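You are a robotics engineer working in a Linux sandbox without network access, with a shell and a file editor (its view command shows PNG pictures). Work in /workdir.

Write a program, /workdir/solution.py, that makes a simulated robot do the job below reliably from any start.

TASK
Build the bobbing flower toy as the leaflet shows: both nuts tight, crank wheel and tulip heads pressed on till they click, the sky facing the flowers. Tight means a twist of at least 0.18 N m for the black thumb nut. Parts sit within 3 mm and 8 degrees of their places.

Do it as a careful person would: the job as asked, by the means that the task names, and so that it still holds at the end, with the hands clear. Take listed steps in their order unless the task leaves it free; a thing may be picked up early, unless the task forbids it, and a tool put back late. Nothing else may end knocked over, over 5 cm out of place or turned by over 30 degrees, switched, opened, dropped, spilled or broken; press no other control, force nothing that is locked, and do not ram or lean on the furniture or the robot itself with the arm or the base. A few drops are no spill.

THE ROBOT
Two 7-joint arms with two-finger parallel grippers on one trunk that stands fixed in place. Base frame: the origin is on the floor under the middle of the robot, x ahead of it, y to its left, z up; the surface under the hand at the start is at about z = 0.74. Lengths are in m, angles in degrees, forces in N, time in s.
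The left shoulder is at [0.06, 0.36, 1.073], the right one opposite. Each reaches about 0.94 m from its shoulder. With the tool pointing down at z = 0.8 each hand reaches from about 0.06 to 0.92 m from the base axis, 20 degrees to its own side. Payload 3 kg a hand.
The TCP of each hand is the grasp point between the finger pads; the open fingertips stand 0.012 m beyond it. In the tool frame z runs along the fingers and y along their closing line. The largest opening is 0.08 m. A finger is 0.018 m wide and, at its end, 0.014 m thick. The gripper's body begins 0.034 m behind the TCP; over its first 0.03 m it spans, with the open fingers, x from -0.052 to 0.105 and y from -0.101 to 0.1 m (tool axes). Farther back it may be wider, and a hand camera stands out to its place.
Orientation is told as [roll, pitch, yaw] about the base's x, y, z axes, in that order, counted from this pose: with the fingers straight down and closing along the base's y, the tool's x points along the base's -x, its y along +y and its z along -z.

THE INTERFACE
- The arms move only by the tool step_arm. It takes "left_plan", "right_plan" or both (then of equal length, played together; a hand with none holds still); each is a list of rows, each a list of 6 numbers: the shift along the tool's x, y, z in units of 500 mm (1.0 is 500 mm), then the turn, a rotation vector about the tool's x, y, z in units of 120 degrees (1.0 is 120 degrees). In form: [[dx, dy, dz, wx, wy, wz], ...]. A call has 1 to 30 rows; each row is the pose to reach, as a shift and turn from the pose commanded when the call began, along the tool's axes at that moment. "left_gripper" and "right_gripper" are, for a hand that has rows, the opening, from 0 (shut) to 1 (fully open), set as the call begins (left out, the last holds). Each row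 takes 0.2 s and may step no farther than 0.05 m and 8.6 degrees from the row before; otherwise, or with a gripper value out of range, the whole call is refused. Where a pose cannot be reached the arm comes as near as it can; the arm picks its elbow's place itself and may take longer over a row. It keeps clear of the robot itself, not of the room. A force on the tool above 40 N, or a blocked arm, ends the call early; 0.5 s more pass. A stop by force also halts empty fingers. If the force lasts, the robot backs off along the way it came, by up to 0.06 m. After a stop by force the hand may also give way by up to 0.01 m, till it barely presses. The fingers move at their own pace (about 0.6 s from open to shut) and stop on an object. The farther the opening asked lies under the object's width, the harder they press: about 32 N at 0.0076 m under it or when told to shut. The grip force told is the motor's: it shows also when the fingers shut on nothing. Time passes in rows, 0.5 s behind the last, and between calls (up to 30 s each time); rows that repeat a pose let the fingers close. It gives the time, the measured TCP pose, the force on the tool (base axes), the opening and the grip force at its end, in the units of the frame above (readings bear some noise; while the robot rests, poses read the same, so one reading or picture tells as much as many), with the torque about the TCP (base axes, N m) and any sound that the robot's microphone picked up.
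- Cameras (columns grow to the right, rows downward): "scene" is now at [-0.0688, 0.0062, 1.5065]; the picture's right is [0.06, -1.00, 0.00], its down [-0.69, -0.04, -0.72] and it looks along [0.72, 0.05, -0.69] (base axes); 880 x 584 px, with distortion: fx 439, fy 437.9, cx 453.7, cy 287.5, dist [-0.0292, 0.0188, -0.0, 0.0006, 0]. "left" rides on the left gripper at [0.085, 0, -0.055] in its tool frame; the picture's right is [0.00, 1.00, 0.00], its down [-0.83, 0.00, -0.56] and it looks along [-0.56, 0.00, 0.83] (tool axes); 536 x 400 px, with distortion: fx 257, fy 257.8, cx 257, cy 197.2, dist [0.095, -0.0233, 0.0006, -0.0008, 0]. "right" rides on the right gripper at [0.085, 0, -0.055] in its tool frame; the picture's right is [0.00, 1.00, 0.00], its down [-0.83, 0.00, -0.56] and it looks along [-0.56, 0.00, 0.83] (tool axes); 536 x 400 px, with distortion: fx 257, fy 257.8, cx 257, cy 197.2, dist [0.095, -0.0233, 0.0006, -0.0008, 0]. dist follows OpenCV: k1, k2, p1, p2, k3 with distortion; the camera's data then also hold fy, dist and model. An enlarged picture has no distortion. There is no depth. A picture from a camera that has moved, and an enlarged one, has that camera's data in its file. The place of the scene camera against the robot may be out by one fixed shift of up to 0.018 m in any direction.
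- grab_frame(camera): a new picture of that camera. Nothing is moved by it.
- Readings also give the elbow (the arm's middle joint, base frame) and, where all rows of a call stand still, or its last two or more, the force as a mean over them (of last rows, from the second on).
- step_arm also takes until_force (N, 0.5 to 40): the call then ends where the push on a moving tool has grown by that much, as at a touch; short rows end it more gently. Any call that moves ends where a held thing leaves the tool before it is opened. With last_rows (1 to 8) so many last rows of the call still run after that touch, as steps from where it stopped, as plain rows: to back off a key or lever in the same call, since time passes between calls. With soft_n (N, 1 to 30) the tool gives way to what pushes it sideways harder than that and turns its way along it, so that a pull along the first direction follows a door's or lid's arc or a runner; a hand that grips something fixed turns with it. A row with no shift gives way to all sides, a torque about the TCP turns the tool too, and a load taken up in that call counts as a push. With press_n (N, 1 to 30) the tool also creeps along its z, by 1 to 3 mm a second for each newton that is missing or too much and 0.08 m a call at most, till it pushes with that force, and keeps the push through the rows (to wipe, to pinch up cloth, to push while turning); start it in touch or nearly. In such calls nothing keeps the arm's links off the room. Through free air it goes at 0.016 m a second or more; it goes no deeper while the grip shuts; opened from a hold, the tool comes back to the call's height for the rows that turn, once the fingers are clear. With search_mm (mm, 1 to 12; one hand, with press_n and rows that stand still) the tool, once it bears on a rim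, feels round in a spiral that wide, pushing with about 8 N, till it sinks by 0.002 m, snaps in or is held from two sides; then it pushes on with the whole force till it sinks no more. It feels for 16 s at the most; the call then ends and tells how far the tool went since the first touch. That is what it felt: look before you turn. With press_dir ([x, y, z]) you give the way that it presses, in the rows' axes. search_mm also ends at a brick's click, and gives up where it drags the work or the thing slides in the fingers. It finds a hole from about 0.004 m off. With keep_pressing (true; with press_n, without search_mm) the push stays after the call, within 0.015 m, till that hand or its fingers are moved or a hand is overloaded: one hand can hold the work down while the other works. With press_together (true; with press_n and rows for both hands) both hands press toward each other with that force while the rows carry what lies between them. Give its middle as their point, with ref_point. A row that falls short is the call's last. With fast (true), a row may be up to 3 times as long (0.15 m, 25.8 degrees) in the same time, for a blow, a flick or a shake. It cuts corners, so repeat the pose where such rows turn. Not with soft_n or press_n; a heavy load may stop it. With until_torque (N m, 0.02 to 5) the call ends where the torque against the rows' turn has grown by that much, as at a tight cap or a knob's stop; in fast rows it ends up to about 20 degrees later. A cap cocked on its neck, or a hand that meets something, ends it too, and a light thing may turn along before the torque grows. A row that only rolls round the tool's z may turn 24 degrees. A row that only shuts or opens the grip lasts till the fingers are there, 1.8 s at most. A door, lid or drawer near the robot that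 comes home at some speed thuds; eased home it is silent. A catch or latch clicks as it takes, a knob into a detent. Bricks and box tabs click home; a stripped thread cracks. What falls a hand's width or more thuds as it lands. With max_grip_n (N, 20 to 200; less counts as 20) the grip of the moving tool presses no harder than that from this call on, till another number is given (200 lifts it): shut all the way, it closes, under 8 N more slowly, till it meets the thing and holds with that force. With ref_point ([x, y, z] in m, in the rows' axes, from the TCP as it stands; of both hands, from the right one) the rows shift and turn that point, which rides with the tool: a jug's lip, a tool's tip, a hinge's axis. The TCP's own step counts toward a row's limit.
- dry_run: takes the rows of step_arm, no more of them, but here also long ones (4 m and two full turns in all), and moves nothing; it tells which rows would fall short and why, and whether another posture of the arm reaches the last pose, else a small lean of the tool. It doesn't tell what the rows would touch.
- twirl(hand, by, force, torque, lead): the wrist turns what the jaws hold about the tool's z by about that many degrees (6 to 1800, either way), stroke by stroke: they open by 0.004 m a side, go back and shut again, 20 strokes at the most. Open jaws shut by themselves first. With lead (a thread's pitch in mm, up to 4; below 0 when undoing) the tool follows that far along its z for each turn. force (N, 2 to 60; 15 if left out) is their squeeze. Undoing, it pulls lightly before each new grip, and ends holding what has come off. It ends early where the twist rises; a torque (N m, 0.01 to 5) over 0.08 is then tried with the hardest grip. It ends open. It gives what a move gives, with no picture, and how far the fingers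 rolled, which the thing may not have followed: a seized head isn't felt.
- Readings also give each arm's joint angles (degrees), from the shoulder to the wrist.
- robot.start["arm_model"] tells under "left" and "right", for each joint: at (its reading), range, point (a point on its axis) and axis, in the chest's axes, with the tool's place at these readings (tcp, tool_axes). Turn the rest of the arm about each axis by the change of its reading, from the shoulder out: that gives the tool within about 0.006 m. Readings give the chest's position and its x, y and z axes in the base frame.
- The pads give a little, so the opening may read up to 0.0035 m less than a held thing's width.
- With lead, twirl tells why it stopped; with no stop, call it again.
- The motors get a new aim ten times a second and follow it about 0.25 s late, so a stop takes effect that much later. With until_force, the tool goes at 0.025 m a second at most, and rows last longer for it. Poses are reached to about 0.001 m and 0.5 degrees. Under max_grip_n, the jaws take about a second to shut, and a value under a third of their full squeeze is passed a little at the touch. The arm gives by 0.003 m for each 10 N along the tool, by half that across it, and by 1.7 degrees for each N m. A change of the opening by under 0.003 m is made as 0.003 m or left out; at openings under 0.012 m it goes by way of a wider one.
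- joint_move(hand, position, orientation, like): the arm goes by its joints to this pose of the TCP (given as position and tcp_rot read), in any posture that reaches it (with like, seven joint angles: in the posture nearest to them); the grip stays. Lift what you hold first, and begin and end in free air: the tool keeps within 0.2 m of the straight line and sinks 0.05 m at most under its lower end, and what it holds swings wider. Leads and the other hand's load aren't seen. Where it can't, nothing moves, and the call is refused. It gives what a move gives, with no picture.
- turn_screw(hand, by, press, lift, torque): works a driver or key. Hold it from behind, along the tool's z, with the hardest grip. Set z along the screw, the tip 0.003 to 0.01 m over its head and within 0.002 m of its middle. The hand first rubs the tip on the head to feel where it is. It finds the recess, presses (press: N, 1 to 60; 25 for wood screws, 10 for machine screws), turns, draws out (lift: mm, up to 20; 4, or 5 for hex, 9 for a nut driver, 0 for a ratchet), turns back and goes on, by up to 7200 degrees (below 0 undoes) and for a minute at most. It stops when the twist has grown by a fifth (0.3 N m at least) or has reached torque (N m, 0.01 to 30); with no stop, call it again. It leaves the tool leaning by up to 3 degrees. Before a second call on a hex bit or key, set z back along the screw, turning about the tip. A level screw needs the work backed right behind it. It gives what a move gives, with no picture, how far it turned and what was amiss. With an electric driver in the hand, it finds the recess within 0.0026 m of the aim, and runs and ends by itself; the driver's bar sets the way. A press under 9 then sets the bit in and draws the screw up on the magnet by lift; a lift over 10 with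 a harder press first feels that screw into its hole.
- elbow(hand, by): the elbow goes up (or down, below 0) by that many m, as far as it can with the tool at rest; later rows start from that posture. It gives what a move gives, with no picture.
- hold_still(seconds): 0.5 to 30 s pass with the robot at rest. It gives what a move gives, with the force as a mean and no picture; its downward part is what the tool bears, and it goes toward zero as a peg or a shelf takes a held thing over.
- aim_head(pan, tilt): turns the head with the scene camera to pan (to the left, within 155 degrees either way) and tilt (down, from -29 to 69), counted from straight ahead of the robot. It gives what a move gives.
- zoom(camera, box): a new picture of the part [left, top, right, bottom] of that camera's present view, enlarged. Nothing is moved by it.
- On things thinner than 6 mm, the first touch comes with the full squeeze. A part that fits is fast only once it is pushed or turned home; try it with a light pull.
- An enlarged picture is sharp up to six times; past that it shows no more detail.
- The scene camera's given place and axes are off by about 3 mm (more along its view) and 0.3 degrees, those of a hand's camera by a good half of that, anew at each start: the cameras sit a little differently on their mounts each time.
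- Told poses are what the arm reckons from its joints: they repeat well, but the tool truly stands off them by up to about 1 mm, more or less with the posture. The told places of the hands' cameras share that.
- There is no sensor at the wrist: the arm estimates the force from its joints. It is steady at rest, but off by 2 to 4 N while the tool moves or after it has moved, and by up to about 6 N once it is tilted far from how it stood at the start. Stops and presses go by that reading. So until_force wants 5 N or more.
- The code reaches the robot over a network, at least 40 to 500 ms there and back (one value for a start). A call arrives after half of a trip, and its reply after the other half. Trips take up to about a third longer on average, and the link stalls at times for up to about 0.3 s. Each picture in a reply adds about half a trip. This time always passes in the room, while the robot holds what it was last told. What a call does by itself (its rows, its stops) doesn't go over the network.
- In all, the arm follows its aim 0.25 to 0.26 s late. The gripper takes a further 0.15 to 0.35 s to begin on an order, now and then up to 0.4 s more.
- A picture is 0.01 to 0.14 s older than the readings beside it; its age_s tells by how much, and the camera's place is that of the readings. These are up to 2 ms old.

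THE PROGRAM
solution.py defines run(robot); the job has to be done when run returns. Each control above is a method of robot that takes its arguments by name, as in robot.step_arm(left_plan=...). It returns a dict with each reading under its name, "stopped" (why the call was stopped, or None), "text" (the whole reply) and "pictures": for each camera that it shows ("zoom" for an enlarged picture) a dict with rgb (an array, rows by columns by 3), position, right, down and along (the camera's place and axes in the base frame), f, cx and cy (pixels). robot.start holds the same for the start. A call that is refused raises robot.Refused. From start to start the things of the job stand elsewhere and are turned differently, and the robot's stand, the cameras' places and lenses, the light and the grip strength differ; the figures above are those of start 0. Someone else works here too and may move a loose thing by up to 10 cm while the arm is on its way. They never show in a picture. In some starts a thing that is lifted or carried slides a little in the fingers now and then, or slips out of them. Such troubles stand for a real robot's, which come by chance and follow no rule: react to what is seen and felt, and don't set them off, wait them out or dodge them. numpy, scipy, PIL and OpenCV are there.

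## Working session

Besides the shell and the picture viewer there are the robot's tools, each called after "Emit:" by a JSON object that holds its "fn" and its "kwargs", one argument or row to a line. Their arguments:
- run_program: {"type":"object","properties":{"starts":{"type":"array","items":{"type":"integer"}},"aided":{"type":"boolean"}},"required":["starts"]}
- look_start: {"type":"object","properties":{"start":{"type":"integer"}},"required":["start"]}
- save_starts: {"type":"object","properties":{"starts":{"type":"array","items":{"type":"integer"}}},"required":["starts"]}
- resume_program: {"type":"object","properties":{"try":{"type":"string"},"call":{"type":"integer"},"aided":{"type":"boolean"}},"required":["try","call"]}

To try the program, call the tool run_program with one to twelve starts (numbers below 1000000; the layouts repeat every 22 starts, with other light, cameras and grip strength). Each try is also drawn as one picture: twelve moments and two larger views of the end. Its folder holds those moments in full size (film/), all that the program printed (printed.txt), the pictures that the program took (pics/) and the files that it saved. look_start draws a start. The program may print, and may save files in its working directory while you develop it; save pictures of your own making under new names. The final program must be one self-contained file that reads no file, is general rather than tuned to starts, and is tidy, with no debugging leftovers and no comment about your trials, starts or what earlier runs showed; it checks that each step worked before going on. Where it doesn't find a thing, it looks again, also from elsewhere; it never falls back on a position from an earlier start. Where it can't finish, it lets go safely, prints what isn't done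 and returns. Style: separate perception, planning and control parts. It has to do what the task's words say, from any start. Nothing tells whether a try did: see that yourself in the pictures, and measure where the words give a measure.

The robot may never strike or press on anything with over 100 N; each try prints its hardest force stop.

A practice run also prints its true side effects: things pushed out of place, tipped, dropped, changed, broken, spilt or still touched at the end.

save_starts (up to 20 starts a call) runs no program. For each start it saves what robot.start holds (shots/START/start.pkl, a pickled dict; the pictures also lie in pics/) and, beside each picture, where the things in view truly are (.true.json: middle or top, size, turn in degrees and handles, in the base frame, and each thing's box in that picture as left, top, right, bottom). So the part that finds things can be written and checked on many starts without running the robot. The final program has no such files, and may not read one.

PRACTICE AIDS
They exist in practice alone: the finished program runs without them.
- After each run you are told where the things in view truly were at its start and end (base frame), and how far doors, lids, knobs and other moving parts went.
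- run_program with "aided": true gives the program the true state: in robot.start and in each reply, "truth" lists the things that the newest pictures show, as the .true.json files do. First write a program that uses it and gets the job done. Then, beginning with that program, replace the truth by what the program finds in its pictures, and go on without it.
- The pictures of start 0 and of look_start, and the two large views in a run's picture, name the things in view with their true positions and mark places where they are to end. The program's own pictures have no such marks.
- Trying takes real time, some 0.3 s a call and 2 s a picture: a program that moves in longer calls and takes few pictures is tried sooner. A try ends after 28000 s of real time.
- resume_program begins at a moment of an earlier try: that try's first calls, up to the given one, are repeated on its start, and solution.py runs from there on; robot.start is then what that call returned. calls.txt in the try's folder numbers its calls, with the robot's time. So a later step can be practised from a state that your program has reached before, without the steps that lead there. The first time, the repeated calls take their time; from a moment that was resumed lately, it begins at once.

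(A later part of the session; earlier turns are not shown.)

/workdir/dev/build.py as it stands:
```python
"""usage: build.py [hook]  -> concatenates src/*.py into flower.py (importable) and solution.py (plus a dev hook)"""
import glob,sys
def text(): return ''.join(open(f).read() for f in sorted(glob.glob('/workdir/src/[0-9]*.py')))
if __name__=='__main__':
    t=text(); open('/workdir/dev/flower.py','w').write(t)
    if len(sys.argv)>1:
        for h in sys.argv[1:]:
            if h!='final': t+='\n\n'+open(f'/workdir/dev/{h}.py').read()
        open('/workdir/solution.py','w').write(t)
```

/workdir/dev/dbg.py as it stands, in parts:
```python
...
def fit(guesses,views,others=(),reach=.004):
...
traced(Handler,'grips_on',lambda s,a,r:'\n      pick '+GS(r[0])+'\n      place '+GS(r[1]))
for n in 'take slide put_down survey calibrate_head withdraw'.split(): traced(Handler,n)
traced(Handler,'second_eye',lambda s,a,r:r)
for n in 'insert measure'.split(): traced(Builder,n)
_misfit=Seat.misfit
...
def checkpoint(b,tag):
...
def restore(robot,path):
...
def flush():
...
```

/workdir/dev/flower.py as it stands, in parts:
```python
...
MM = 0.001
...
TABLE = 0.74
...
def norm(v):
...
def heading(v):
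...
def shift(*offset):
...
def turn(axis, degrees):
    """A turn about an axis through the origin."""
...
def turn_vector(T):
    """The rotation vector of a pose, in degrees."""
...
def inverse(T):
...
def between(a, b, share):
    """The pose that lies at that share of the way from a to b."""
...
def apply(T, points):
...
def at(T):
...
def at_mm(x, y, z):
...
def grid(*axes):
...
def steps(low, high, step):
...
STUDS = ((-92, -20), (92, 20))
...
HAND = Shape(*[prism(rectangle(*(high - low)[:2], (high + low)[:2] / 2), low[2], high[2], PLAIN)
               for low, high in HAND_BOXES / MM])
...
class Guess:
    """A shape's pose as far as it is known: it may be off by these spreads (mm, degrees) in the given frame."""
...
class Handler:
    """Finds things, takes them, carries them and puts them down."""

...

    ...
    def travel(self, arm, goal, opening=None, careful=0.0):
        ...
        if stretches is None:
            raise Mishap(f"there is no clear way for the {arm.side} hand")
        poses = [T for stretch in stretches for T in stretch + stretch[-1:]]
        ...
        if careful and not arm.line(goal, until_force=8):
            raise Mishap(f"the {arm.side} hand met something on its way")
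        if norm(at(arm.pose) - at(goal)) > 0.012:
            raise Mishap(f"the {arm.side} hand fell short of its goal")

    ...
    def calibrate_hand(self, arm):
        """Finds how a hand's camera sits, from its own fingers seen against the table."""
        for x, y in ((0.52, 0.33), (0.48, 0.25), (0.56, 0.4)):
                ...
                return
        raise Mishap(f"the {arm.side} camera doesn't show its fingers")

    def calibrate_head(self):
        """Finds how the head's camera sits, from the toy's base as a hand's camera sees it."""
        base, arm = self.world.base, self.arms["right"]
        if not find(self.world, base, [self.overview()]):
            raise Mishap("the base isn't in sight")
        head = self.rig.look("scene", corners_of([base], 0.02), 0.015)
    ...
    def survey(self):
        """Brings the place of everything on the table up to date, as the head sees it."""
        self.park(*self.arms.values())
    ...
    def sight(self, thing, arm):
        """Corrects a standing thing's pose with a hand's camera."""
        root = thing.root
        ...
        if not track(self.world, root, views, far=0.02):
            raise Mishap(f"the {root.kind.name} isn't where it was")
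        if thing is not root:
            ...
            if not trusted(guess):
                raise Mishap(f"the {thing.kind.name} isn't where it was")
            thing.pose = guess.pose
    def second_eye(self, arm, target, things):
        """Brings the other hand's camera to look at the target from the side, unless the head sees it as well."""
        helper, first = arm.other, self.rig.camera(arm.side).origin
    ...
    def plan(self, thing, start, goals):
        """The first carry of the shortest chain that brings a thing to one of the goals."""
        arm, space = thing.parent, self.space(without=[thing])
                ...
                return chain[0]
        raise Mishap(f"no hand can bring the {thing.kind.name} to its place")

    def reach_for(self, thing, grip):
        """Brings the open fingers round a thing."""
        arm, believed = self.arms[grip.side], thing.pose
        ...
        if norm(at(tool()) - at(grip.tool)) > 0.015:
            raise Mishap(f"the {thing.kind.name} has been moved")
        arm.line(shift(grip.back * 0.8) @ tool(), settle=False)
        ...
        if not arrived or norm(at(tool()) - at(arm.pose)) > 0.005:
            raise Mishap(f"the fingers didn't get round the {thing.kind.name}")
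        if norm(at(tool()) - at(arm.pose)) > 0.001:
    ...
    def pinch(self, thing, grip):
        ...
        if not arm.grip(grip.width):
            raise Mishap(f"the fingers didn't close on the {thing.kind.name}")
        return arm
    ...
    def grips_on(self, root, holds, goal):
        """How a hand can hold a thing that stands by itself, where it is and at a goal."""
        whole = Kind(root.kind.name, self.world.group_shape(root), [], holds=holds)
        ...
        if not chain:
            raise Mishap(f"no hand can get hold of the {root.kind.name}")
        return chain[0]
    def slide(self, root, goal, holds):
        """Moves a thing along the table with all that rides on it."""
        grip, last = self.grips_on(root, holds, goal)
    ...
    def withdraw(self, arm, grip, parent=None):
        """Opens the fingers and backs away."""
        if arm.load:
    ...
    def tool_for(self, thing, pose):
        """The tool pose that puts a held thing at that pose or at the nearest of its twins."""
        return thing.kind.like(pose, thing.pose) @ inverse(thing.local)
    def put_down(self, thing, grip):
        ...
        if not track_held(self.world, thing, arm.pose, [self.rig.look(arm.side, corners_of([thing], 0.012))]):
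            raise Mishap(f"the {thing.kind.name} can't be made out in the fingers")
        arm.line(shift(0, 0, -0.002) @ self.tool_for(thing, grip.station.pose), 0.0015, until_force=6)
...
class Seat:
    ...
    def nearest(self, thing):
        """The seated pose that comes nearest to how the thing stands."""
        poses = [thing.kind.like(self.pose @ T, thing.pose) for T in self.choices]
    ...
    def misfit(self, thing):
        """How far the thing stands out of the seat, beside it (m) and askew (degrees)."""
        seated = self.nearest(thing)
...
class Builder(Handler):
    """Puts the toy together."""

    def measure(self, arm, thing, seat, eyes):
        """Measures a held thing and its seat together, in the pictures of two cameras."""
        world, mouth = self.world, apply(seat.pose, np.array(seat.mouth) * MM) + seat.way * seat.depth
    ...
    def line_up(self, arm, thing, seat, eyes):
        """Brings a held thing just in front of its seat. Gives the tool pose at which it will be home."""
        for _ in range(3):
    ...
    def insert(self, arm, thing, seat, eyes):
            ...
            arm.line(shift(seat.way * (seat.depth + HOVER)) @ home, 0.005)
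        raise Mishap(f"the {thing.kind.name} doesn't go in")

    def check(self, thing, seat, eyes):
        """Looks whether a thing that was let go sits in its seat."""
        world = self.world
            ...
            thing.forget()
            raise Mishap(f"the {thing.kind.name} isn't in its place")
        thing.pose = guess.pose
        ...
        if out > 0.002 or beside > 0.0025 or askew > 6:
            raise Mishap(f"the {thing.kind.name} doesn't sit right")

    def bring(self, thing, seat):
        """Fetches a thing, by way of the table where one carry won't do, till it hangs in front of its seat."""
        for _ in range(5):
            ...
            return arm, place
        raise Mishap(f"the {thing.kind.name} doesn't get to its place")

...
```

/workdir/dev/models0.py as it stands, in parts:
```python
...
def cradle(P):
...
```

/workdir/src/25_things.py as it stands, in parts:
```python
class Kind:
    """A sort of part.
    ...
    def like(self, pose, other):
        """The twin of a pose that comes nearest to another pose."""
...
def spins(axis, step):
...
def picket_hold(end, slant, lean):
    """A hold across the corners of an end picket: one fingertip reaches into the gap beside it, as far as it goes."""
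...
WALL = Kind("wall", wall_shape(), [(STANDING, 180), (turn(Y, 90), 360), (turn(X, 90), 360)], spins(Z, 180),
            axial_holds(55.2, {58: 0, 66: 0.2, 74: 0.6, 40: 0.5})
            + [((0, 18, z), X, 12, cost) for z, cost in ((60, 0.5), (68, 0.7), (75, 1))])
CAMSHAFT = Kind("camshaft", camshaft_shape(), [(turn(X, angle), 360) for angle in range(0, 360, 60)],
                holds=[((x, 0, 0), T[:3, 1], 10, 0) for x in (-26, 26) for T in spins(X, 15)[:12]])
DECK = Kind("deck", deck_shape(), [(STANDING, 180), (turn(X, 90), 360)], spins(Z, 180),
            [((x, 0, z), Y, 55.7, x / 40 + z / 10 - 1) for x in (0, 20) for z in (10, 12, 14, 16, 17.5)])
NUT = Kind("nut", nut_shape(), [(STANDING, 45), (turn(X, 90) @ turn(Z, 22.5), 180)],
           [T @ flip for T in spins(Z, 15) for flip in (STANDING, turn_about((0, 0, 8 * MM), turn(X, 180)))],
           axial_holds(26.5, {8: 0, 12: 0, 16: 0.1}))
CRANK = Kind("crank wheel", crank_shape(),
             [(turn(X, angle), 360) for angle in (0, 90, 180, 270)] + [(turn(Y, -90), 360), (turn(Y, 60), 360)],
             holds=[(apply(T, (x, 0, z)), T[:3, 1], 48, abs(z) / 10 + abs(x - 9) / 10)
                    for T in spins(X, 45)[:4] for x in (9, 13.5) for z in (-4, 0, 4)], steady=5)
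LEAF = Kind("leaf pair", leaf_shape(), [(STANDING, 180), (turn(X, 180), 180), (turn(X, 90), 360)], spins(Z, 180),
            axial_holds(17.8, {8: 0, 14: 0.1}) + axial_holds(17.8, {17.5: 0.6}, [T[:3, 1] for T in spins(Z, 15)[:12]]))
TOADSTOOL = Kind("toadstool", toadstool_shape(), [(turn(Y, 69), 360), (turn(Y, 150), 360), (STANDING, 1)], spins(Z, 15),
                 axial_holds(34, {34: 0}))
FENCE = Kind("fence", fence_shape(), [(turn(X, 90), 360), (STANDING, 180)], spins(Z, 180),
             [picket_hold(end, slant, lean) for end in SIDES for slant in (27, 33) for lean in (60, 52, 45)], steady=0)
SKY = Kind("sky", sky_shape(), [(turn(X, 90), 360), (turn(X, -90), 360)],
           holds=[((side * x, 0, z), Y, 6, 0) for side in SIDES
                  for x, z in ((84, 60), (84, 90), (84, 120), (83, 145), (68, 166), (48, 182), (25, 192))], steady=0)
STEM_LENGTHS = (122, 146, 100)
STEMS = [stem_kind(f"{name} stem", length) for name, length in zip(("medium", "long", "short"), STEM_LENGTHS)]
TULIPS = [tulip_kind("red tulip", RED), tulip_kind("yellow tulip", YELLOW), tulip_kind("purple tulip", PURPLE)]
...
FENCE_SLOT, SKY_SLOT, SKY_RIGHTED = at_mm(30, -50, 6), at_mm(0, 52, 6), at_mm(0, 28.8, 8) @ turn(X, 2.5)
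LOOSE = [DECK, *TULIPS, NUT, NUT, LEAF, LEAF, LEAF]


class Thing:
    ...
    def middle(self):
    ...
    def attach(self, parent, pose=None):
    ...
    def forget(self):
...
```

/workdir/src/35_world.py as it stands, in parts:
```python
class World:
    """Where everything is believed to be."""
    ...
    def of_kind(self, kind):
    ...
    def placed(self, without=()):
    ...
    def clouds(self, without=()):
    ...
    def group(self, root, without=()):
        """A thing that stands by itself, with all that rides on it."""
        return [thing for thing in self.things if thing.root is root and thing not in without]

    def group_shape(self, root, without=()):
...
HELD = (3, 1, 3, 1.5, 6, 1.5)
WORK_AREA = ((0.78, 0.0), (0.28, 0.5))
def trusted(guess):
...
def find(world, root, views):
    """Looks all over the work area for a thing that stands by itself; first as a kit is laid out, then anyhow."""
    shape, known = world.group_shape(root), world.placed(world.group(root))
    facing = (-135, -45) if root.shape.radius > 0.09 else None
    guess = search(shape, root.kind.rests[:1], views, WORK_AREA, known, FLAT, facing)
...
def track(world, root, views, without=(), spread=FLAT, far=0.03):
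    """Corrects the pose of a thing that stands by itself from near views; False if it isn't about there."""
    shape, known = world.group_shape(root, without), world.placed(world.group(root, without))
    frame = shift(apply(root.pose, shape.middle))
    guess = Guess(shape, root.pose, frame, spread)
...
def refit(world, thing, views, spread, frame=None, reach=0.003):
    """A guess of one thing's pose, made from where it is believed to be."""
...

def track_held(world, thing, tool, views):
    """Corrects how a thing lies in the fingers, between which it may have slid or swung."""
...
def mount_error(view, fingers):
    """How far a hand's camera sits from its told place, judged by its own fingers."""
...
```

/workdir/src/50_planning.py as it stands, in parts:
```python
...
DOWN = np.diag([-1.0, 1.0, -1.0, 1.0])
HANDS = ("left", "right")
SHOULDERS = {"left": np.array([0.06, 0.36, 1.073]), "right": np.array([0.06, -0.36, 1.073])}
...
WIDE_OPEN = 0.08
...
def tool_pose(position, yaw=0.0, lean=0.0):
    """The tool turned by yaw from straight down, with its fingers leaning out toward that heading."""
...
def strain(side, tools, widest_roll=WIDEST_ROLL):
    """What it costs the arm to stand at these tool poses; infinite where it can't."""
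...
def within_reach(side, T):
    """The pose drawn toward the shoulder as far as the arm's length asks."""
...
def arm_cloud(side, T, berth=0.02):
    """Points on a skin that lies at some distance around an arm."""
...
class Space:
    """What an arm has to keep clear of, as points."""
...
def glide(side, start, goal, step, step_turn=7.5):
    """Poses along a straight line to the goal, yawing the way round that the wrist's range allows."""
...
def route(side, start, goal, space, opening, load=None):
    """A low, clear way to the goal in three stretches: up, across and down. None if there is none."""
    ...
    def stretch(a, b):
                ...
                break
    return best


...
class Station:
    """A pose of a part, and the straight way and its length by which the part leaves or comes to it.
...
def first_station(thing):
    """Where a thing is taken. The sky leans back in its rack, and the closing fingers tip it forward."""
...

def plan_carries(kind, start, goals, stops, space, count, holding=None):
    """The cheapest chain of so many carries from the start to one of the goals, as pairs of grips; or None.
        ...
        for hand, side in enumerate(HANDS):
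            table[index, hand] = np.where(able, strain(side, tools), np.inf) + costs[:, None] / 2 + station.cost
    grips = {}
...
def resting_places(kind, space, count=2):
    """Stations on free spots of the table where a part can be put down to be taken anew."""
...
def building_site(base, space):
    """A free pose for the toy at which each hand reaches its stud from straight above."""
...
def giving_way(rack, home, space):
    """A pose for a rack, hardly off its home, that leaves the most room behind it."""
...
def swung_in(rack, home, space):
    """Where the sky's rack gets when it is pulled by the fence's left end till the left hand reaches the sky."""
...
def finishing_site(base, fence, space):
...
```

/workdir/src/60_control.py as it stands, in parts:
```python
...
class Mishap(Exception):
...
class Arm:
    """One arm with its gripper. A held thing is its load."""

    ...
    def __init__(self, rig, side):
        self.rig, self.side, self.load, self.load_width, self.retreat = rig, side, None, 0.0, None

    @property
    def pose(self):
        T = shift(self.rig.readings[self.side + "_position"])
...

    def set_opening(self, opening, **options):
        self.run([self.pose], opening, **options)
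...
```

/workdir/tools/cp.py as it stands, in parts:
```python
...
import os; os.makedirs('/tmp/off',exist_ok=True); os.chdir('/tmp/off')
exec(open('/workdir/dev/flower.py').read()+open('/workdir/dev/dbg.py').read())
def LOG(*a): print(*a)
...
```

View /workdir/runs/022_start0/film.png

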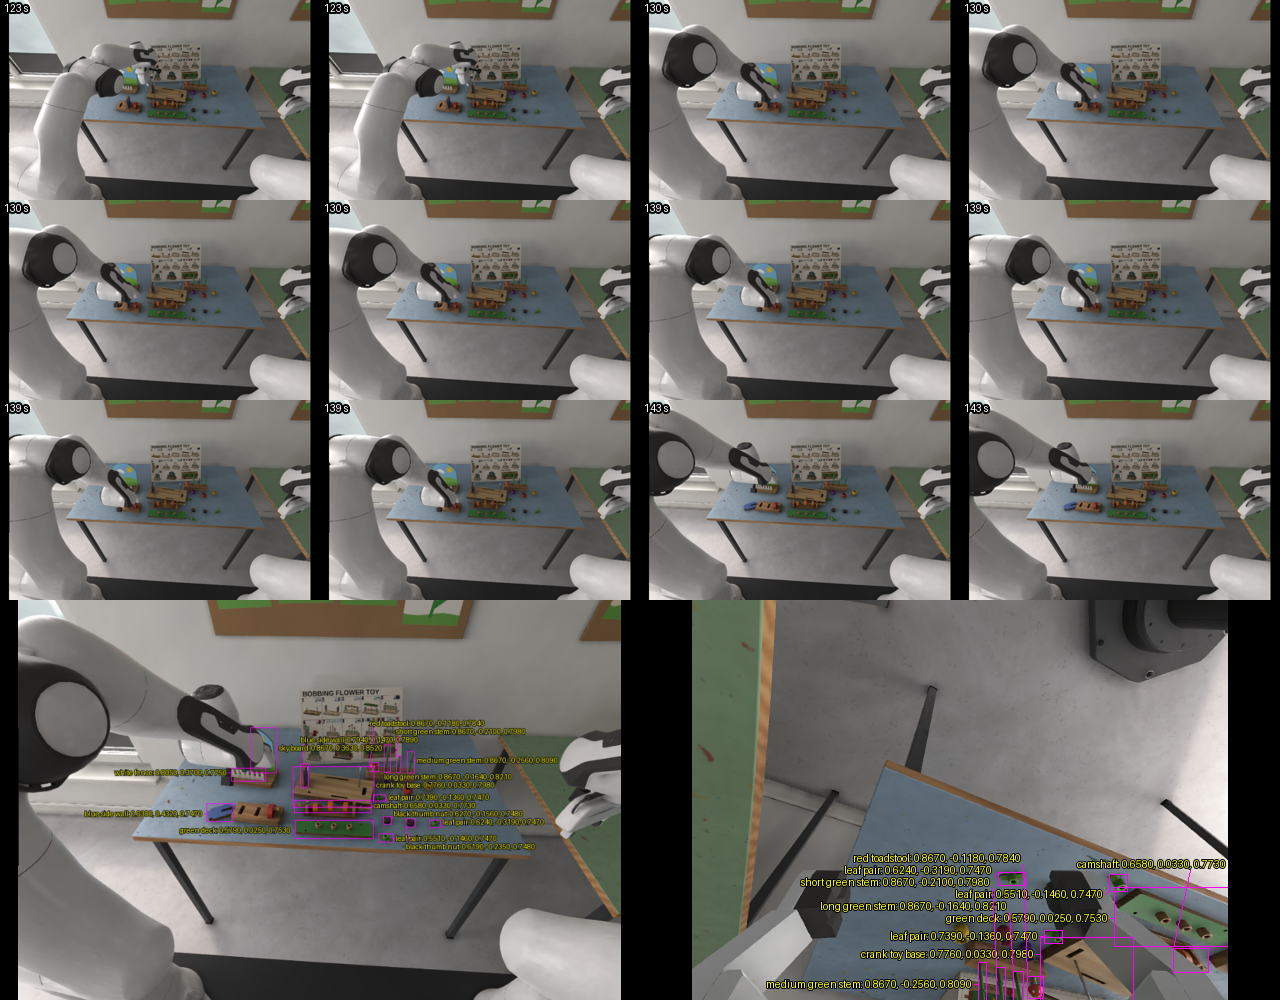

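```bash
cd /workdir && cat /tmp/dry16.txt | tail -n +14; python - <<'E'
# ---------------- things
p='src/25_things.py'; s=open(p).read()
s=s.replace('''LOOSE = [DECK, *TULIPS, NUT, NUT, LEAF, LEAF, LEAF]
''','''LOOSE = [DECK, *TULIPS, NUT, NUT, LEAF, LEAF, LEAF]
MOVING = [CAMSHAFT, CRANK, LEAF, *STEMS, *TULIPS]
''')
s=s.replace('''    @property
    def known(self):''','''    def rides_on(self, other):
        return self is other or (isinstance(self.parent, Thing) and self.parent.rides_on(other))

    @property
    def known(self):''')
open(p,'w').write(s)
# ---------------- world
p='src/35_world.py'; s=open(p).read()
s=s.replace('''        """A thing that stands by itself, with all that rides on it."""
        return [thing for thing in self.things if thing.root is root and thing not in without]
''','''        """A thing with all that rides on it."""
        return [thing for thing in self.things if thing.rides_on(root) and thing not in without]

    def moving_parts(self):
        return [thing for thing in self.group(self.base) if thing.kind in MOVING]
''')
s=s.replace('''    shape, known = world.group_shape(root, without), world.placed(world.group(root, without))
    frame = shift(apply(root.pose, shape.middle))''','''    without = [*without, *world.moving_parts()]
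    shape, known = world.group_shape(root, without), world.placed(world.group(root, without))
    frame = shift(apply(root.pose, shape.middle))''')
s=s.replace('''    shape, known = world.group_shape(root), world.placed(world.group(root))
    facing =''','''    shape, known = world.group_shape(root, world.moving_parts()), world.placed(world.group(root))
    facing =''')
s=s.replace('''def track_held(''','''def track_stem(world, stem, views):
    """Corrects how high a stem stands on its cam and how it leans in its bush."""
    shape, known = world.group_shape(stem), world.placed(world.group(stem))
    bush = stem.parent.pose @ shift(np.round(stem.local[0, 3] / 0.052) * 0.052, 0, 0.013)
    lowest_pose = stem.kind.like(bush @ at_mm(0, 0, -35), stem.pose)
    guesses = [Guess(shape, shift(0, 0, rise) @ lowest_pose, bush, (0.7, 0.7, 2, 1.5, 1.5, 0)) for rise in steps(0, 0.012, 0.003)]
    for guess in guesses:
        fit([guess], views, known, 0.002)
    best = max(guesses, key=lambda guess: guess.support)
    if trusted(best):
        stem.pose = best.pose
    return trusted(best)


def track_held(''')
open(p,'w').write(s)
# ---------------- control
p='src/60_control.py'; s=open(p).read()
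s=s.replace('''    """One arm with its gripper. A held thing is its load."""''','''    """One arm with its gripper. A held thing is its load; while it works at close quarters, it is engaged in a grip."""''')
s=s.replace("self.rig, self.side, self.load, self.load_width, self.retreat = rig, side, None, 0.0, None","self.rig, self.side, self.load, self.load_width, self.engaged = rig, side, None, 0.0, None")
s=s.replace('''    def set_opening(self''','''    def twirl(self, **options):
        return self.rig.call("twirl", hand=self.side, **options)

    def set_opening(self''')
open(p,'w').write(s)
E
cat > src/70_job.py <<'E'


# ======================================================================================================
# The job
# ======================================================================================================

PARKED = {"left": tool_pose((0.40, 0.55, 1.0), -25), "right": tool_pose((0.40, -0.55, 1.0), 25)}
HOVER, STANDOFF = 0.005, 0.035
TOY_PLAY = (3, 3, 0.7, 0.2, 0.2, 1)


def ball(centre, radius):
    return centre + radius * np.vstack([np.eye(3), -np.eye(3)])


def corners_of(things, margin=0.008):
    return np.vstack([ball(corner, margin) for thing in things for corner in apply(thing.pose, thing.shape.corners)])


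class Handler:
    """Finds things, takes them, carries them and puts them down."""

    def __init__(self, robot):
        self.rig, self.world = Rig(robot), World()
        self.arms = self.rig.arms

    # ---- Getting about

    def space(self, arm=None, without=()):
        loads = [each.load for each in self.arms.values() if each is arm]
        return Space(self.world.clouds([*without, *loads]) + ([arm_cloud(arm.other.side, arm.other.pose)] if arm else []))

    def travel(self, arm, goal, opening=None):
        """Takes a hand to a pose by a clear way."""
        stretches = route(arm.side, arm.pose, goal, self.space(arm), opening or arm.opening, arm.load)
        if stretches is None:
            raise Mishap(f"there is no clear way for the {arm.side} hand")
        poses = [T for stretch in stretches for T in stretch + stretch[-1:]]
        arm.run(poses + poses[-1:] * 2, opening)
        if norm(at(arm.pose) - at(goal)) > 0.012:
            raise Mishap(f"the {arm.side} hand fell short of its goal")

    def park(self, *arms):
        for arm in arms:
            if norm(at(arm.pose) - at(PARKED[arm.side])) > 0.02:
                self.travel(arm, PARKED[arm.side], None if arm.load else WIDE_OPEN)

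    def recover(self):
        """Backs the hands out of wherever they were working, and looks at everything anew."""
        for arm in self.arms.values():
            if arm.engaged and arm.load:
                station = arm.engaged.station
                if arm.line(shift(station.way * station.length) @ arm.pose, 0.004, until_force=15):
                    arm.engaged = None
            if arm.engaged:
                self.withdraw(arm)
        self.survey()

    # ---- Looking

    def overview(self):
        (x, y), (dx, dy) = WORK_AREA
        return self.rig.look("scene", np.vstack([grid((x - dx, x + dx), (y - dy, y + dy), [TABLE]), (x + dx, y, TABLE + 0.25)]))

    def calibrate_hand(self, arm):
        """Finds how a hand's camera sits, from its own fingers seen against the table."""
        for x, y in ((0.52, 0.33), (0.48, 0.25), (0.56, 0.4)):
            T = tool_pose((x, y * np.sign(SHOULDERS[arm.side][1]), 1.02), lean=-12)
            arm.run(glide(arm.side, arm.pose, T, 0.04) + [T] * 4, WIDE_OPEN)
            view = self.rig.look(arm.side, apply(arm.pose, grid((-0.02, 0.02), (-0.06, 0.06), [0])))
            error = mount_error(view, arm.fingers)
            if error is not None:
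                self.rig.sensors[arm.side].error = error @ arm.pose[:3, :3]
                arm.run(glide(arm.side, arm.pose, PARKED[arm.side], 0.04))
                return
        raise Mishap(f"the {arm.side} camera doesn't show its fingers")

    def calibrate_head(self):
        """Finds how the head's camera sits, from the toy's base as a hand's camera sees it."""
        base, arm = self.world.base, self.arms["right"]
        if not find(self.world, base, [self.overview()]):
            raise Mishap("the base isn't in sight")
        head = self.rig.look("scene", corners_of([base], 0.02), 0.015)
        rough, views = base.pose, []
        for yaw in (0, 70):
            T = shift(base.middle[0], base.middle[1], 1.0) @ turn(Z, yaw) @ shift(-0.14, 0, 0) @ DOWN
            self.travel(arm, within_reach(arm.side, T))
            views.append(self.rig.look(arm.side, corners_of([base], 0.03)))
        self.park(arm)
        if not track(self.world, base, views, spread=(10, 10, 1, 0.2, 0.2, 10)):
            raise Mishap("the base isn't in sight")
        self.rig.sensors["scene"].error += at(base.pose) - at(rough)
        head.origin = head.origin + at(base.pose) - at(rough)
        self.rig.sensors["scene"].error += fit([Guess(base.shape, base.pose, base.pose, np.zeros(6))], [head])["scene"]

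    def survey(self):
        """Brings the place of everything on the table up to date, as the head sees it."""
        self.park(*self.arms.values())
        views = [self.overview()]
        roots = [thing for thing in self.world.things if thing.parent is None]
        for root in roots:
            if root.known and not track(self.world, root, views, far=0.01):
                root.forget()
        for root in roots:
            if not root.known:
                find(self.world, root, views)

    def sight(self, thing, arm):
        """Corrects a standing thing's pose with a hand's camera."""
        root = thing.root
        views = [self.rig.look(arm.side, corners_of([thing], 0.012 if thing is root else 0.025))]
        if not track(self.world, root, views, far=0.02):
            raise Mishap(f"the {root.kind.name} isn't where it was")
        if thing is not root:
            guess = refit(self.world, thing, views, (1, 1, 0.3, 2, 2, 2))
            if not trusted(guess):
                raise Mishap(f"the {thing.kind.name} isn't where it was")
            thing.pose = guess.pose

    def sight_load(self, arm):
        thing = arm.load
        if not track_held(self.world, thing, arm.pose, [self.rig.look(arm.side, corners_of([thing], 0.015))]):
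            raise Mishap(f"the {thing.kind.name} can't be made out in the fingers")

    def second_eye(self, arm, target, things):
        """Brings the other hand's camera to look at the target from the side, unless the head sees it as well."""
        helper, first = arm.other, self.rig.camera(arm.side).origin
        shapes = [(thing.shape, thing.pose) for thing in things]
        others = self.world.placed(things) + [(HAND, arm.pose), *arm.fingers]
        by_head = 0.6 * view_worth(self.rig.camera("scene").origin, target, first, shapes, others)
        if not helper.engaged:
            for worth, T in lookouts(helper.side, target, first, shapes, others, self.space(helper))[:3]:
                if worth > by_head and route(helper.side, helper.pose, T, self.space(helper), WIDE_OPEN):
                    self.travel(helper, T, WIDE_OPEN)
                    return helper.side
        return "scene"

    # ---- Taking and letting go

    def plan(self, thing, goals):
        """The first carry of the shortest chain that brings a thing to one of the goals."""
        arm, space = thing.parent, self.space(without=[thing])
        holding = (arm.side, inverse(thing.local), arm.load_width) if isinstance(arm, Arm) else None
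        stops = resting_places(thing.kind, space)
        for count in (1, 2, 3):
            chain = plan_carries(thing.kind, first_station(thing), goals, stops, space, count, holding)
            if chain:
                return chain[0]
        raise Mishap(f"no hand can bring the {thing.kind.name} to its place")

    def reach_for(self, thing, grip):
        """Brings the open fingers round a thing."""
        arm, believed = self.arms[grip.side], thing.pose

        def tool():
            return thing.kind.like(thing.pose, believed) @ inverse(believed) @ grip.tool

        if not arm.other.engaged:
            self.park(arm.other)
        self.travel(arm, shift(grip.back) @ grip.tool, grip.opening)
        self.sight(thing, arm)
        if norm(at(tool()) - at(grip.tool)) > 0.015:
            raise Mishap(f"the {thing.kind.name} has been moved")
        arm.line(shift(grip.back * 0.8) @ tool(), settle=False)
        arm.engaged = grip
        arrived = arm.line(tool(), until_force=8)
        self.sight(thing, arm)
        if not arrived or norm(at(tool()) - at(arm.pose)) > 0.005:
            raise Mishap(f"the fingers didn't get round the {thing.kind.name}")
        if norm(at(tool()) - at(arm.pose)) > 0.001:
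            arm.line(tool(), 0.002, until_force=8)
        return arm

    def pinch(self, thing, grip):
        arm = self.reach_for(thing, grip)
        if not arm.grip(grip.width):
            raise Mishap(f"the fingers didn't close on the {thing.kind.name}")
        return arm

    def take(self, thing, grip):
        arm = self.pinch(thing, grip)
        thing.attach(arm, grip.station.pose if thing.kind is SKY else None)
        arm.load, arm.load_width = thing, arm.opening
        arm.line(shift(grip.station.way * grip.station.length) @ arm.pose, 0.006, settle=False)
        arm.engaged = None

    def withdraw(self, arm, parent=None):
        """Opens the fingers and backs away."""
        grip, arm.engaged = arm.engaged, None
        if arm.load:
            arm.load.attach(parent)
            arm.load = None
        arm.set_opening(grip.opening)
        arm.line(shift(grip.back) @ arm.pose, 0.008)

    def approach(self, grip, gap):
        """Carries the load till it is that far from its station; on the way it is seen how it lies in the fingers."""
        arm, station = self.arms[grip.side], grip.station
        planned = arm.load.local
        self.travel(arm, within_reach(arm.side, shift(station.way * (gap + STANDOFF)) @ grip.tool))
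        self.sight_load(arm)
        arm.engaged = grip
        if not arm.line(shift(station.way * gap) @ self.tool_for(arm.load, station.pose), until_force=8):
            raise Mishap(f"the {arm.side} hand met something on its way")
        return arm

    def tool_for(self, thing, pose):
        """The tool pose that puts a held thing at that pose or at the nearest of its twins."""
        return thing.kind.like(pose, thing.pose) @ inverse(thing.local)

    def put_down(self, thing, grip):
        arm = self.approach(grip, 0.008)
        arm.line(shift(0, 0, -0.002) @ self.tool_for(thing, grip.station.pose), 0.0015, until_force=6)
        thing.pose = thing.kind.like(grip.station.pose, thing.pose)
        self.withdraw(arm)

    # ---- Holding and sliding what stands on the table

    def grips_on(self, root, holds, goal, arm=None):
        """How a hand can hold a thing that stands by itself, where it is and at a goal."""
        whole = Kind(root.kind.name, self.world.group_shape(root), [], holds=holds)
        space = self.space(arm, self.world.group(root))
        chain = plan_carries(whole, Station(root.pose), [Station(goal)], (), space, 1, hands=[arm.side] if arm else HANDS)
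        if not chain:
            raise Mishap(f"no hand can get hold of the {root.kind.name}")
        return chain[0]

    def slide(self, root, goal, holds):
        """Moves a thing along the table with all that rides on it."""
        start = root.pose
        if norm(apply(goal, root.shape.corners) - apply(start, root.shape.corners)) < 0.03:
            return
        grip, last = self.grips_on(root, holds, goal)
        arm = self.pinch(root, grip)
        start, held = root.pose, inverse(root.pose) @ arm.pose
        count = 1 + int(max(norm(at(goal) - at(start)) / 0.004, norm(turn_vector(inverse(start) @ goal)) / 1.5))
        arm.run([between(start, goal, min(k / count, 1)) @ held for k in range(1, count + 3)])
        root.pose, arm.engaged = goal, last
        self.withdraw(arm)
        self.sight(root, arm)


class Seat:
    """A part's place: its pose on its host, the way out of it and how deep the part goes in (mm).

    mouth:  where the two first meet, in the part's frame.
    spin:   if the part may be turned anyhow about its x axis, the step in which that is tried.
    sinks:  how much farther the part may go in by itself.
    drops:  from how high the part may be let fall where the hand can't take it all the way."""

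    def __init__(self, host, local, depth, mouth=((0, 0, 0),), way=Z, spin=360, square=False, sinks=0.0, drops=(0,)):
        self.host, self.local, self.depth, self.mouth = host, local, depth * MM, np.array(mouth) * MM
        self.local_way, self.spin, self.square, self.sinks, self.drops = way, spin, square, sinks * MM, np.array(drops) * MM

    @property
    def pose(self):
        return self.host.pose @ self.local

    @property
    def way(self):
        return self.pose[:3, :3] @ self.local_way

    @property
    def entrance(self):
        return apply(self.pose, self.mouth) + self.way * self.depth

    def stations(self):
        return [Station(shift(self.way * drop) @ self.pose @ T, self.way, self.depth - drop + HOVER + 0.003,
                        drop / self.depth * 2, self.square, drop) for T in spins(X, self.spin) for drop in self.drops]

    def nearest(self, thing):
        """The seated pose that comes nearest to how the thing stands."""
        pose = thing.kind.like(self.pose, thing.pose)
        return pose @ turn(X, heading((pose[:3, :3].T @ thing.pose[:3, 1])[1:]) * (self.spin < 360))

    def misfit(self, thing):
        """How far the thing stands out of the seat, beside it (m) and askew (degrees)."""
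        seated = self.nearest(thing)
        off = thing.middle - apply(seated, thing.shape.middle)
        out = off @ self.way
        return max(out, min(0, out + self.sinks)), norm(off - out * self.way), norm(turn_vector(inverse(seated) @ thing.pose))


class Builder(Handler):
    """Puts the toy together."""

    def measure(self, arm, thing, seat, eyes):
        """Measures a held thing and its seat together, in the pictures of two cameras."""
        world, host = self.world, seat.host
        points = np.vstack([ball(point, 0.03) for point in seat.entrance] + [ball(at(arm.pose), 0.015)])
        views = [self.rig.look(name, points, 0.0003 if name == arm.side else 0.002) for name in eyes]
        track(world, world.base, views, spread=TOY_PLAY, far=0.015)
        if not track_held(world, thing, arm.pose, views):
            raise Mishap(f"the {thing.kind.name} can't be made out in the fingers")
        apart = world.moving_parts() if host.kind not in MOVING else world.group(host)[1:]
        play = (2, 2, 3, 1, 1, 0) if host.kind in STEMS else (2, 2, 0.7, 0.2, 0.2, 0.7)
        guesses = [Guess(thing.shape, thing.pose, arm.pose, HELD),
                   Guess(world.group_shape(host, apart), host.pose, shift(seat.entrance.mean(axis=0)), play)]
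        fit(guesses, views, world.placed([thing, *world.group(host, apart)]), 0.0015)
        if not trusted(guesses[1]):
            raise Mishap(f"the {host.kind.name} isn't where it was")
        thing.pose, host.pose = guesses[0].pose, guesses[1].pose

    def line_up(self, arm, thing, seat, eyes):
        """Brings a held thing just in front of its seat. Gives the tool pose at which it will be home."""
        for _ in range(3):
            self.measure(arm, thing, seat, eyes)
            home = seat.nearest(thing) @ inverse(thing.local)
            hover = shift(seat.way * (seat.depth + HOVER)) @ home
            change = inverse(arm.pose) @ hover
            arm.line(hover, 0.004, until_force=8)
            if norm(at(change)) < 0.0045 and norm(turn_vector(change)) < 2.5:
                break
        return home

    def insert(self, arm, thing, seat, eyes):
        """Puts a held thing into its seat, as far as the hand can go; on a rim, the hand feels for the hole."""
        short = arm.engaged.station.short
        for _ in range(3):
            home = self.line_up(arm, thing, seat, eyes)

            def lacking():
                return (at(arm.pose) - at(home)) @ seat.way - short

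            arm.line(shift(seat.way * (short - 0.001)) @ home, 0.0015, until_force=7)
            if lacking() > 0.002 and short < 0.008:
                arm.press(-seat.way, 9, search_mm=3)
            if lacking() < 0.002:
                return
            arm.line(shift(seat.way * (seat.depth + HOVER)) @ home, 0.005)
        raise Mishap(f"the {thing.kind.name} doesn't go in")

    def check(self, thing, seat, eyes):
        """Looks whether a thing that was let go sits in its seat."""
        world = self.world
        stems = [part for part in world.moving_parts() if part.kind in STEMS]
        views = [self.rig.look(name, corners_of([thing, *stems], 0.02), 0.001) for name in eyes]
        track(world, world.base, views, [thing], TOY_PLAY, 0.015)
        for stem in stems:
            track_stem(world, stem, views)
        guess = refit(world, thing, views, (2, 2, 4, 3, 3, 3), reach=0.005)
        if not trusted(guess):
            thing.forget()
            raise Mishap(f"the {thing.kind.name} isn't in its place")
        before, thing.pose = thing.pose, guess.pose
        out, beside, askew = seat.misfit(thing)
        if out > 0.002 or beside > 0.0025 or askew > 6:
            raise Mishap(f"the {thing.kind.name} doesn't sit right")
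        thing.pose = before if thing in stems else seat.nearest(thing)

    def bring(self, thing, seat):
        """Fetches a thing, by way of the table where one carry won't do, till it hangs in front of its seat."""
        for _ in range(5):
            goals = seat.stations()
            pick, place = self.plan(thing, goals)
            if pick:
                self.take(thing, pick)
            if place.station in goals:
                return self.approach(place, place.station.length)
            self.put_down(thing, place)
        raise Mishap(f"the {thing.kind.name} doesn't get to its place")

    def install(self, thing, seat):
        arm = self.bring(thing, seat)
        eyes = [arm.side, self.second_eye(arm, seat.entrance.mean(axis=0), [thing, seat.host])]
        self.insert(arm, thing, seat, eyes)
        self.withdraw(arm, seat.host)
        thing.pose = seat.nearest(thing)
        self.check(thing, seat, eyes)
        self.park(arm.other)

    def make_room(self, thing):
        """Slides the toy and the racks to where the hands can reach what comes next."""
        world = self.world
        base, (cradle, _, sky_rack, _) = world.base, world.racks

        def around(root):
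            return self.space(without=world.group(root))

        if thing.kind is WALL and len(world.group(base)) > 1:
            self.slide(base, building_site(base.pose, around(base)), BY_WALL)
        if thing is world.of_kind(NUT)[0]:
            self.slide(cradle, giving_way(cradle, cradle.home, around(cradle)), BY_POSTS)
            self.slide(base, building_site(base.pose, around(base)), BY_DECK)
        if thing.kind is FENCE:
            self.slide(sky_rack, swung_in(sky_rack, sky_rack.home, around(sky_rack)), BY_PICKET)
            self.slide(base, finishing_site(base.pose, thing.pose, around(base)), BY_DECK)

    def persist(self, step, *arguments, tries=5):
        """Tries a step till it has worked."""
        for attempt in range(tries):
            try:
                if attempt:
                    self.recover()
                return step(*arguments)
            except Mishap as mishap:
                trouble = mishap
                print(f"Trouble: {mishap}.")
        raise trouble
E
cat > src/80_steps.py <<'E'


# Where the toy and the racks are pinched to slide or to steady them.
BY_WALL = [((-115, 0, z), Y, 55.2, cost) for z, cost in ((60, 0), (70, 0.3), (80, 0.6))]
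BY_DECK = [((x, 0, z), Y, 55.7, abs(x) / 200) for x in (-118, -105, -60, 0, 60, 105, 118) for z in (98, 102)]
BY_POSTS = [((x, 0, 32), Y, 40, 0) for x in (-82, 82)]
BY_PICKET = [(apply(at_mm(0, -27.3, 8), point * MM) / MM, *rest)
             for point, *rest in (picket_hold(-1, slant, lean) for slant in (27, 33) for lean in (60, 52, 45))]


def leaflet_steps(world):
    """The parts in the leaflet's order, each with its seat. In the toy's frame x runs to the right and y away."""
    base = world.base
    (camshaft,), (deck,), (crank,), (toadstool,), (fence,), (sky,) = map(
        world.of_kind, (CAMSHAFT, DECK, CRANK, TOADSTOOL, FENCE, SKY))
    stems, tulips = ([world.of_kind(kind)[0] for kind in kinds] for kinds in (STEMS, TULIPS))
    for wall, x in zip(world.of_kind(WALL), (-115, 115)):
        yield wall, Seat(base, at_mm(x, 0, 6), 14, [(0, -20, 0), (0, 20, 0)])
    yield camshaft, Seat(base, at_mm(0, 0, 58.5), 40, [(-115, 0, -5), (115, 0, -5)], spin=15)
    yield deck, Seat(base, at_mm(0, 0, 92), 25, [(*stud, 0) for stud in STUDS])
    for nut, stud in zip(world.of_kind(NUT), STUDS):
        yield nut, Seat(base, at_mm(*stud, 104), 13, square=True)
    yield crank, Seat(camshaft, at_mm(125, 0, 0), 15.5, way=X, spin=45)
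    for k in (2, 0, 1):
        yield stems[k], Seat(deck, at_mm(52 * (k - 1), 0, -11), 37, sinks=12)
    for k, leaf in zip((2, 0, 1), world.of_kind(LEAF)):
        yield leaf, Seat(stems[k], at_mm(0, 0, STEM_LENGTHS[k] - 44), 44, drops=(0, 10, 20, 28))
    for k in (2, 0, 1):
        yield tulips[k], Seat(stems[k], at_mm(0, 0, STEM_LENGTHS[k] - 14), 14)
    yield fence, Seat(base, FENCE_SLOT, 14, [(-30, 0, 0), (30, 0, 0)], drops=(0, 5))
    yield toadstool, Seat(base, at_mm(-85, -48, 6), 14, drops=(0, 5))
    yield sky, Seat(base, SKY_SLOT, 14, [(-45, 0, 0), (45, 0, 0)], drops=(0, 5))
E
python - <<'E'
p='/workdir/src/50_planning.py'; s=open(p).read()
s=s.replace("def plan_carries(kind, start, goals, stops, space, count, holding=None):","def plan_carries(kind, start, goals, stops, space, count, holding=None, hands=HANDS):")
s=s.replace("table[index, hand] = np.where(able, strain(side, tools), np.inf)","table[index, hand] = np.where(able & (side in hands), strain(side, tools), np.inf)")
open(p,'w').write(s)
p='/workdir/dev/dbg.py'; s=open(p).read()
s=s.replace("for n in 'take slide put_down survey calibrate_head withdraw'.split()","for n in 'take slide put_down survey calibrate_head withdraw recover approach'.split()")
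s=s.replace("for n in 'insert measure'.split()","for n in 'insert measure check'.split()")
s=s.replace("    return b\ndef flush","    for r in b.world.racks:\n        if not hasattr(r,'home'): r.home=r.pose\n    return b\ndef flush")
open(p,'w').write(s)
E
cat > dev/t2.py <<'E'
def run(robot):
    b=restore(robot,'/workdir/runs/020_start0/cp_slid.pkl'); w=b.world
    try:
        for k,(t,s) in enumerate(list(leaflet_steps(w))[:5]):
            if k<1: continue
            if k>1: b.persist(b.make_room,t,tries=2)
            if k==4: checkpoint(b,'room'); break
            b.persist(b.install,t,s,tries=3); checkpoint(b,f'i{k}')
    except Mishap as e: print('MISHAP',e)
    finally: flush()
E
python dev/build.py dbg t2
```

```text
13: wal:L wal:L[11s] cam:R dec:R <[0.722, 0.033] -90 d46 0.596/0.658> nut:L nut:R cra:LR(2) sho:R med:R lon:R lea:R lea:R lea:Rv10 pur:R(2) red:R yel:R <pull 0 B [0, -80] -90>
14: wal:L wal:L[8s] cam:R dec:R <[0.73, 0.038] -92 d59 0.604/0.664> nut:RL nut:R cra:LR(2)[7s] sho:R med:R lon:R lea:R lea:R lea:R pur:R red:R yel:R <pull 18 B [0, -10] -89>
15: wal:L wal:L[8s] cam:R dec:R <[0.739, -0.001] -91 d46 0.625/0.659> nut:L nut:R cra:LR(2) sho:R(2) med:R lon:R lea:R lea:R lea:Rv10 pur:R(2) red:R yel:R <pull 1 B [0, 0] -91>
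16: wal:L wal:L cam:R dec:L <[0.732, 0.027] -92 d56 0.610/0.661> nut:L nut:R cra:LR(2) sho:R med:R lon:R lea:R lea:R lea:R pur:R red:R yel:R <pull 0 B [0, -40] -89>
17: wal:L wal:L[11s] cam:R dec:L <[0.733, 0.031] -92 d40 0.610/0.664> nut:L nut:R cra:LR(2)[7s] sho:R(2) med:R lon:R lea:R lea:R lea:R pur:R red:R yel:R <pull 21 B [0, 0] -89>
18: wal:L wal:L[6s] cam:L dec:L <[0.711, 0.064] -91 d49 0.577/0.659> nut:L nut:R cra:LR(2) sho:R med:R lon:R lea:R lea:R lea:R pur:R red:R yel:R <pull 3 B [0, -70] -91>
19: wal:L wal:L[9s] cam:L dec:L <[0.732, 0.045] -91 d61 0.603/0.670> nut:L nut:R cra:LR(2) sho:R med:R lon:R lea:R lea:R lea:R pur:---[6s] red:R yel:R <pull 21 B [5, -50] -91>
```

Emit:
{"fn": "resume_program", "kwargs": {
  "try": "020_start0",
  "call": 51
}}

```text
start 0: the program ran to its end; ended at 326 s after 76 calls; force stops 0; side effects: none; picture: runs/023_start0/film.png
truly, at the start (base frame, m): crank toy base middle [0.785, 0.074, 0.798], turned -91.0 degrees; blue side wall middle [0.634, 0.351, 0.791], turned -95.0 degrees; blue side wall middle [0.628, 0.293, 0.791], turned -95.0 degrees; camshaft middle [0.658, 0.033, 0.773], turned 99.0 degrees; green deck middle [0.579, 0.025, 0.753], turned -91.0 degrees; medium green stem middle [0.867, -0.256, 0.809], turned -90.0 degrees; leaf pair middle [0.739, -0.136, 0.747], turned -75.0 degrees; long green stem middle [0.867, -0.164, 0.821], turned -90.0 degrees; leaf pair middle [0.551, -0.146, 0.747], turned -109.0 degrees; short green stem middle [0.867, -0.21, 0.798], turned -90.0 degrees; leaf pair middle [0.624, -0.319, 0.747], turned -56.0 degrees; red toadstool middle [0.867, -0.118, 0.784], turned -90.0 degrees; white fence middle [0.805, 0.37, 0.775], turned -97.0 degrees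; sky board middle [0.867, 0.363, 0.852], turned -97.0 degrees; black thumb nut middle [0.627, -0.156, 0.748], turned -71.0 degrees; black thumb nut middle [0.619, -0.235, 0.748], turned -107.0 degrees
truly, at the end (base frame, m): crank toy base middle [0.777, 0.033, 0.798], turned -98.0 degrees; blue side wall middle [0.792, 0.146, 0.789], turned -98.0 degrees; blue side wall middle [0.76, -0.082, 0.789], turned -98.0 degrees; camshaft middle [0.775, 0.025, 0.801], turned -8.0 degrees; green deck middle [0.776, 0.032, 0.845], turned -98.0 degrees; medium green stem middle [0.867, -0.256, 0.809], turned -90.0 degrees; leaf pair middle [0.739, -0.136, 0.747], turned -75.0 degrees; long green stem middle [0.867, -0.164, 0.821], turned -90.0 degrees; leaf pair middle [0.551, -0.146, 0.747], turned -109.0 degrees; short green stem middle [0.867, -0.21, 0.798], turned -90.0 degrees; leaf pair middle [0.624, -0.319, 0.747], turned -56.0 degrees; red toadstool middle [0.867, -0.118, 0.784], turned -90.0 degrees; white fence middle [0.805, 0.37, 0.775], turned -97.0 degrees; sky board middle [0.867, 0.363, 0.852], turned -97.0 degrees; black thumb nut middle [0.627, -0.156, 0.748], turned -71.0 degrees; black thumb nut middle [0.619, -0.235, 0.748], turned -107.0 degrees
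Trouble: no hand can get hold of the cradle.
Trouble: no hand can get hold of the cradle.
MISHAP no hand can get hold of the cradle
```

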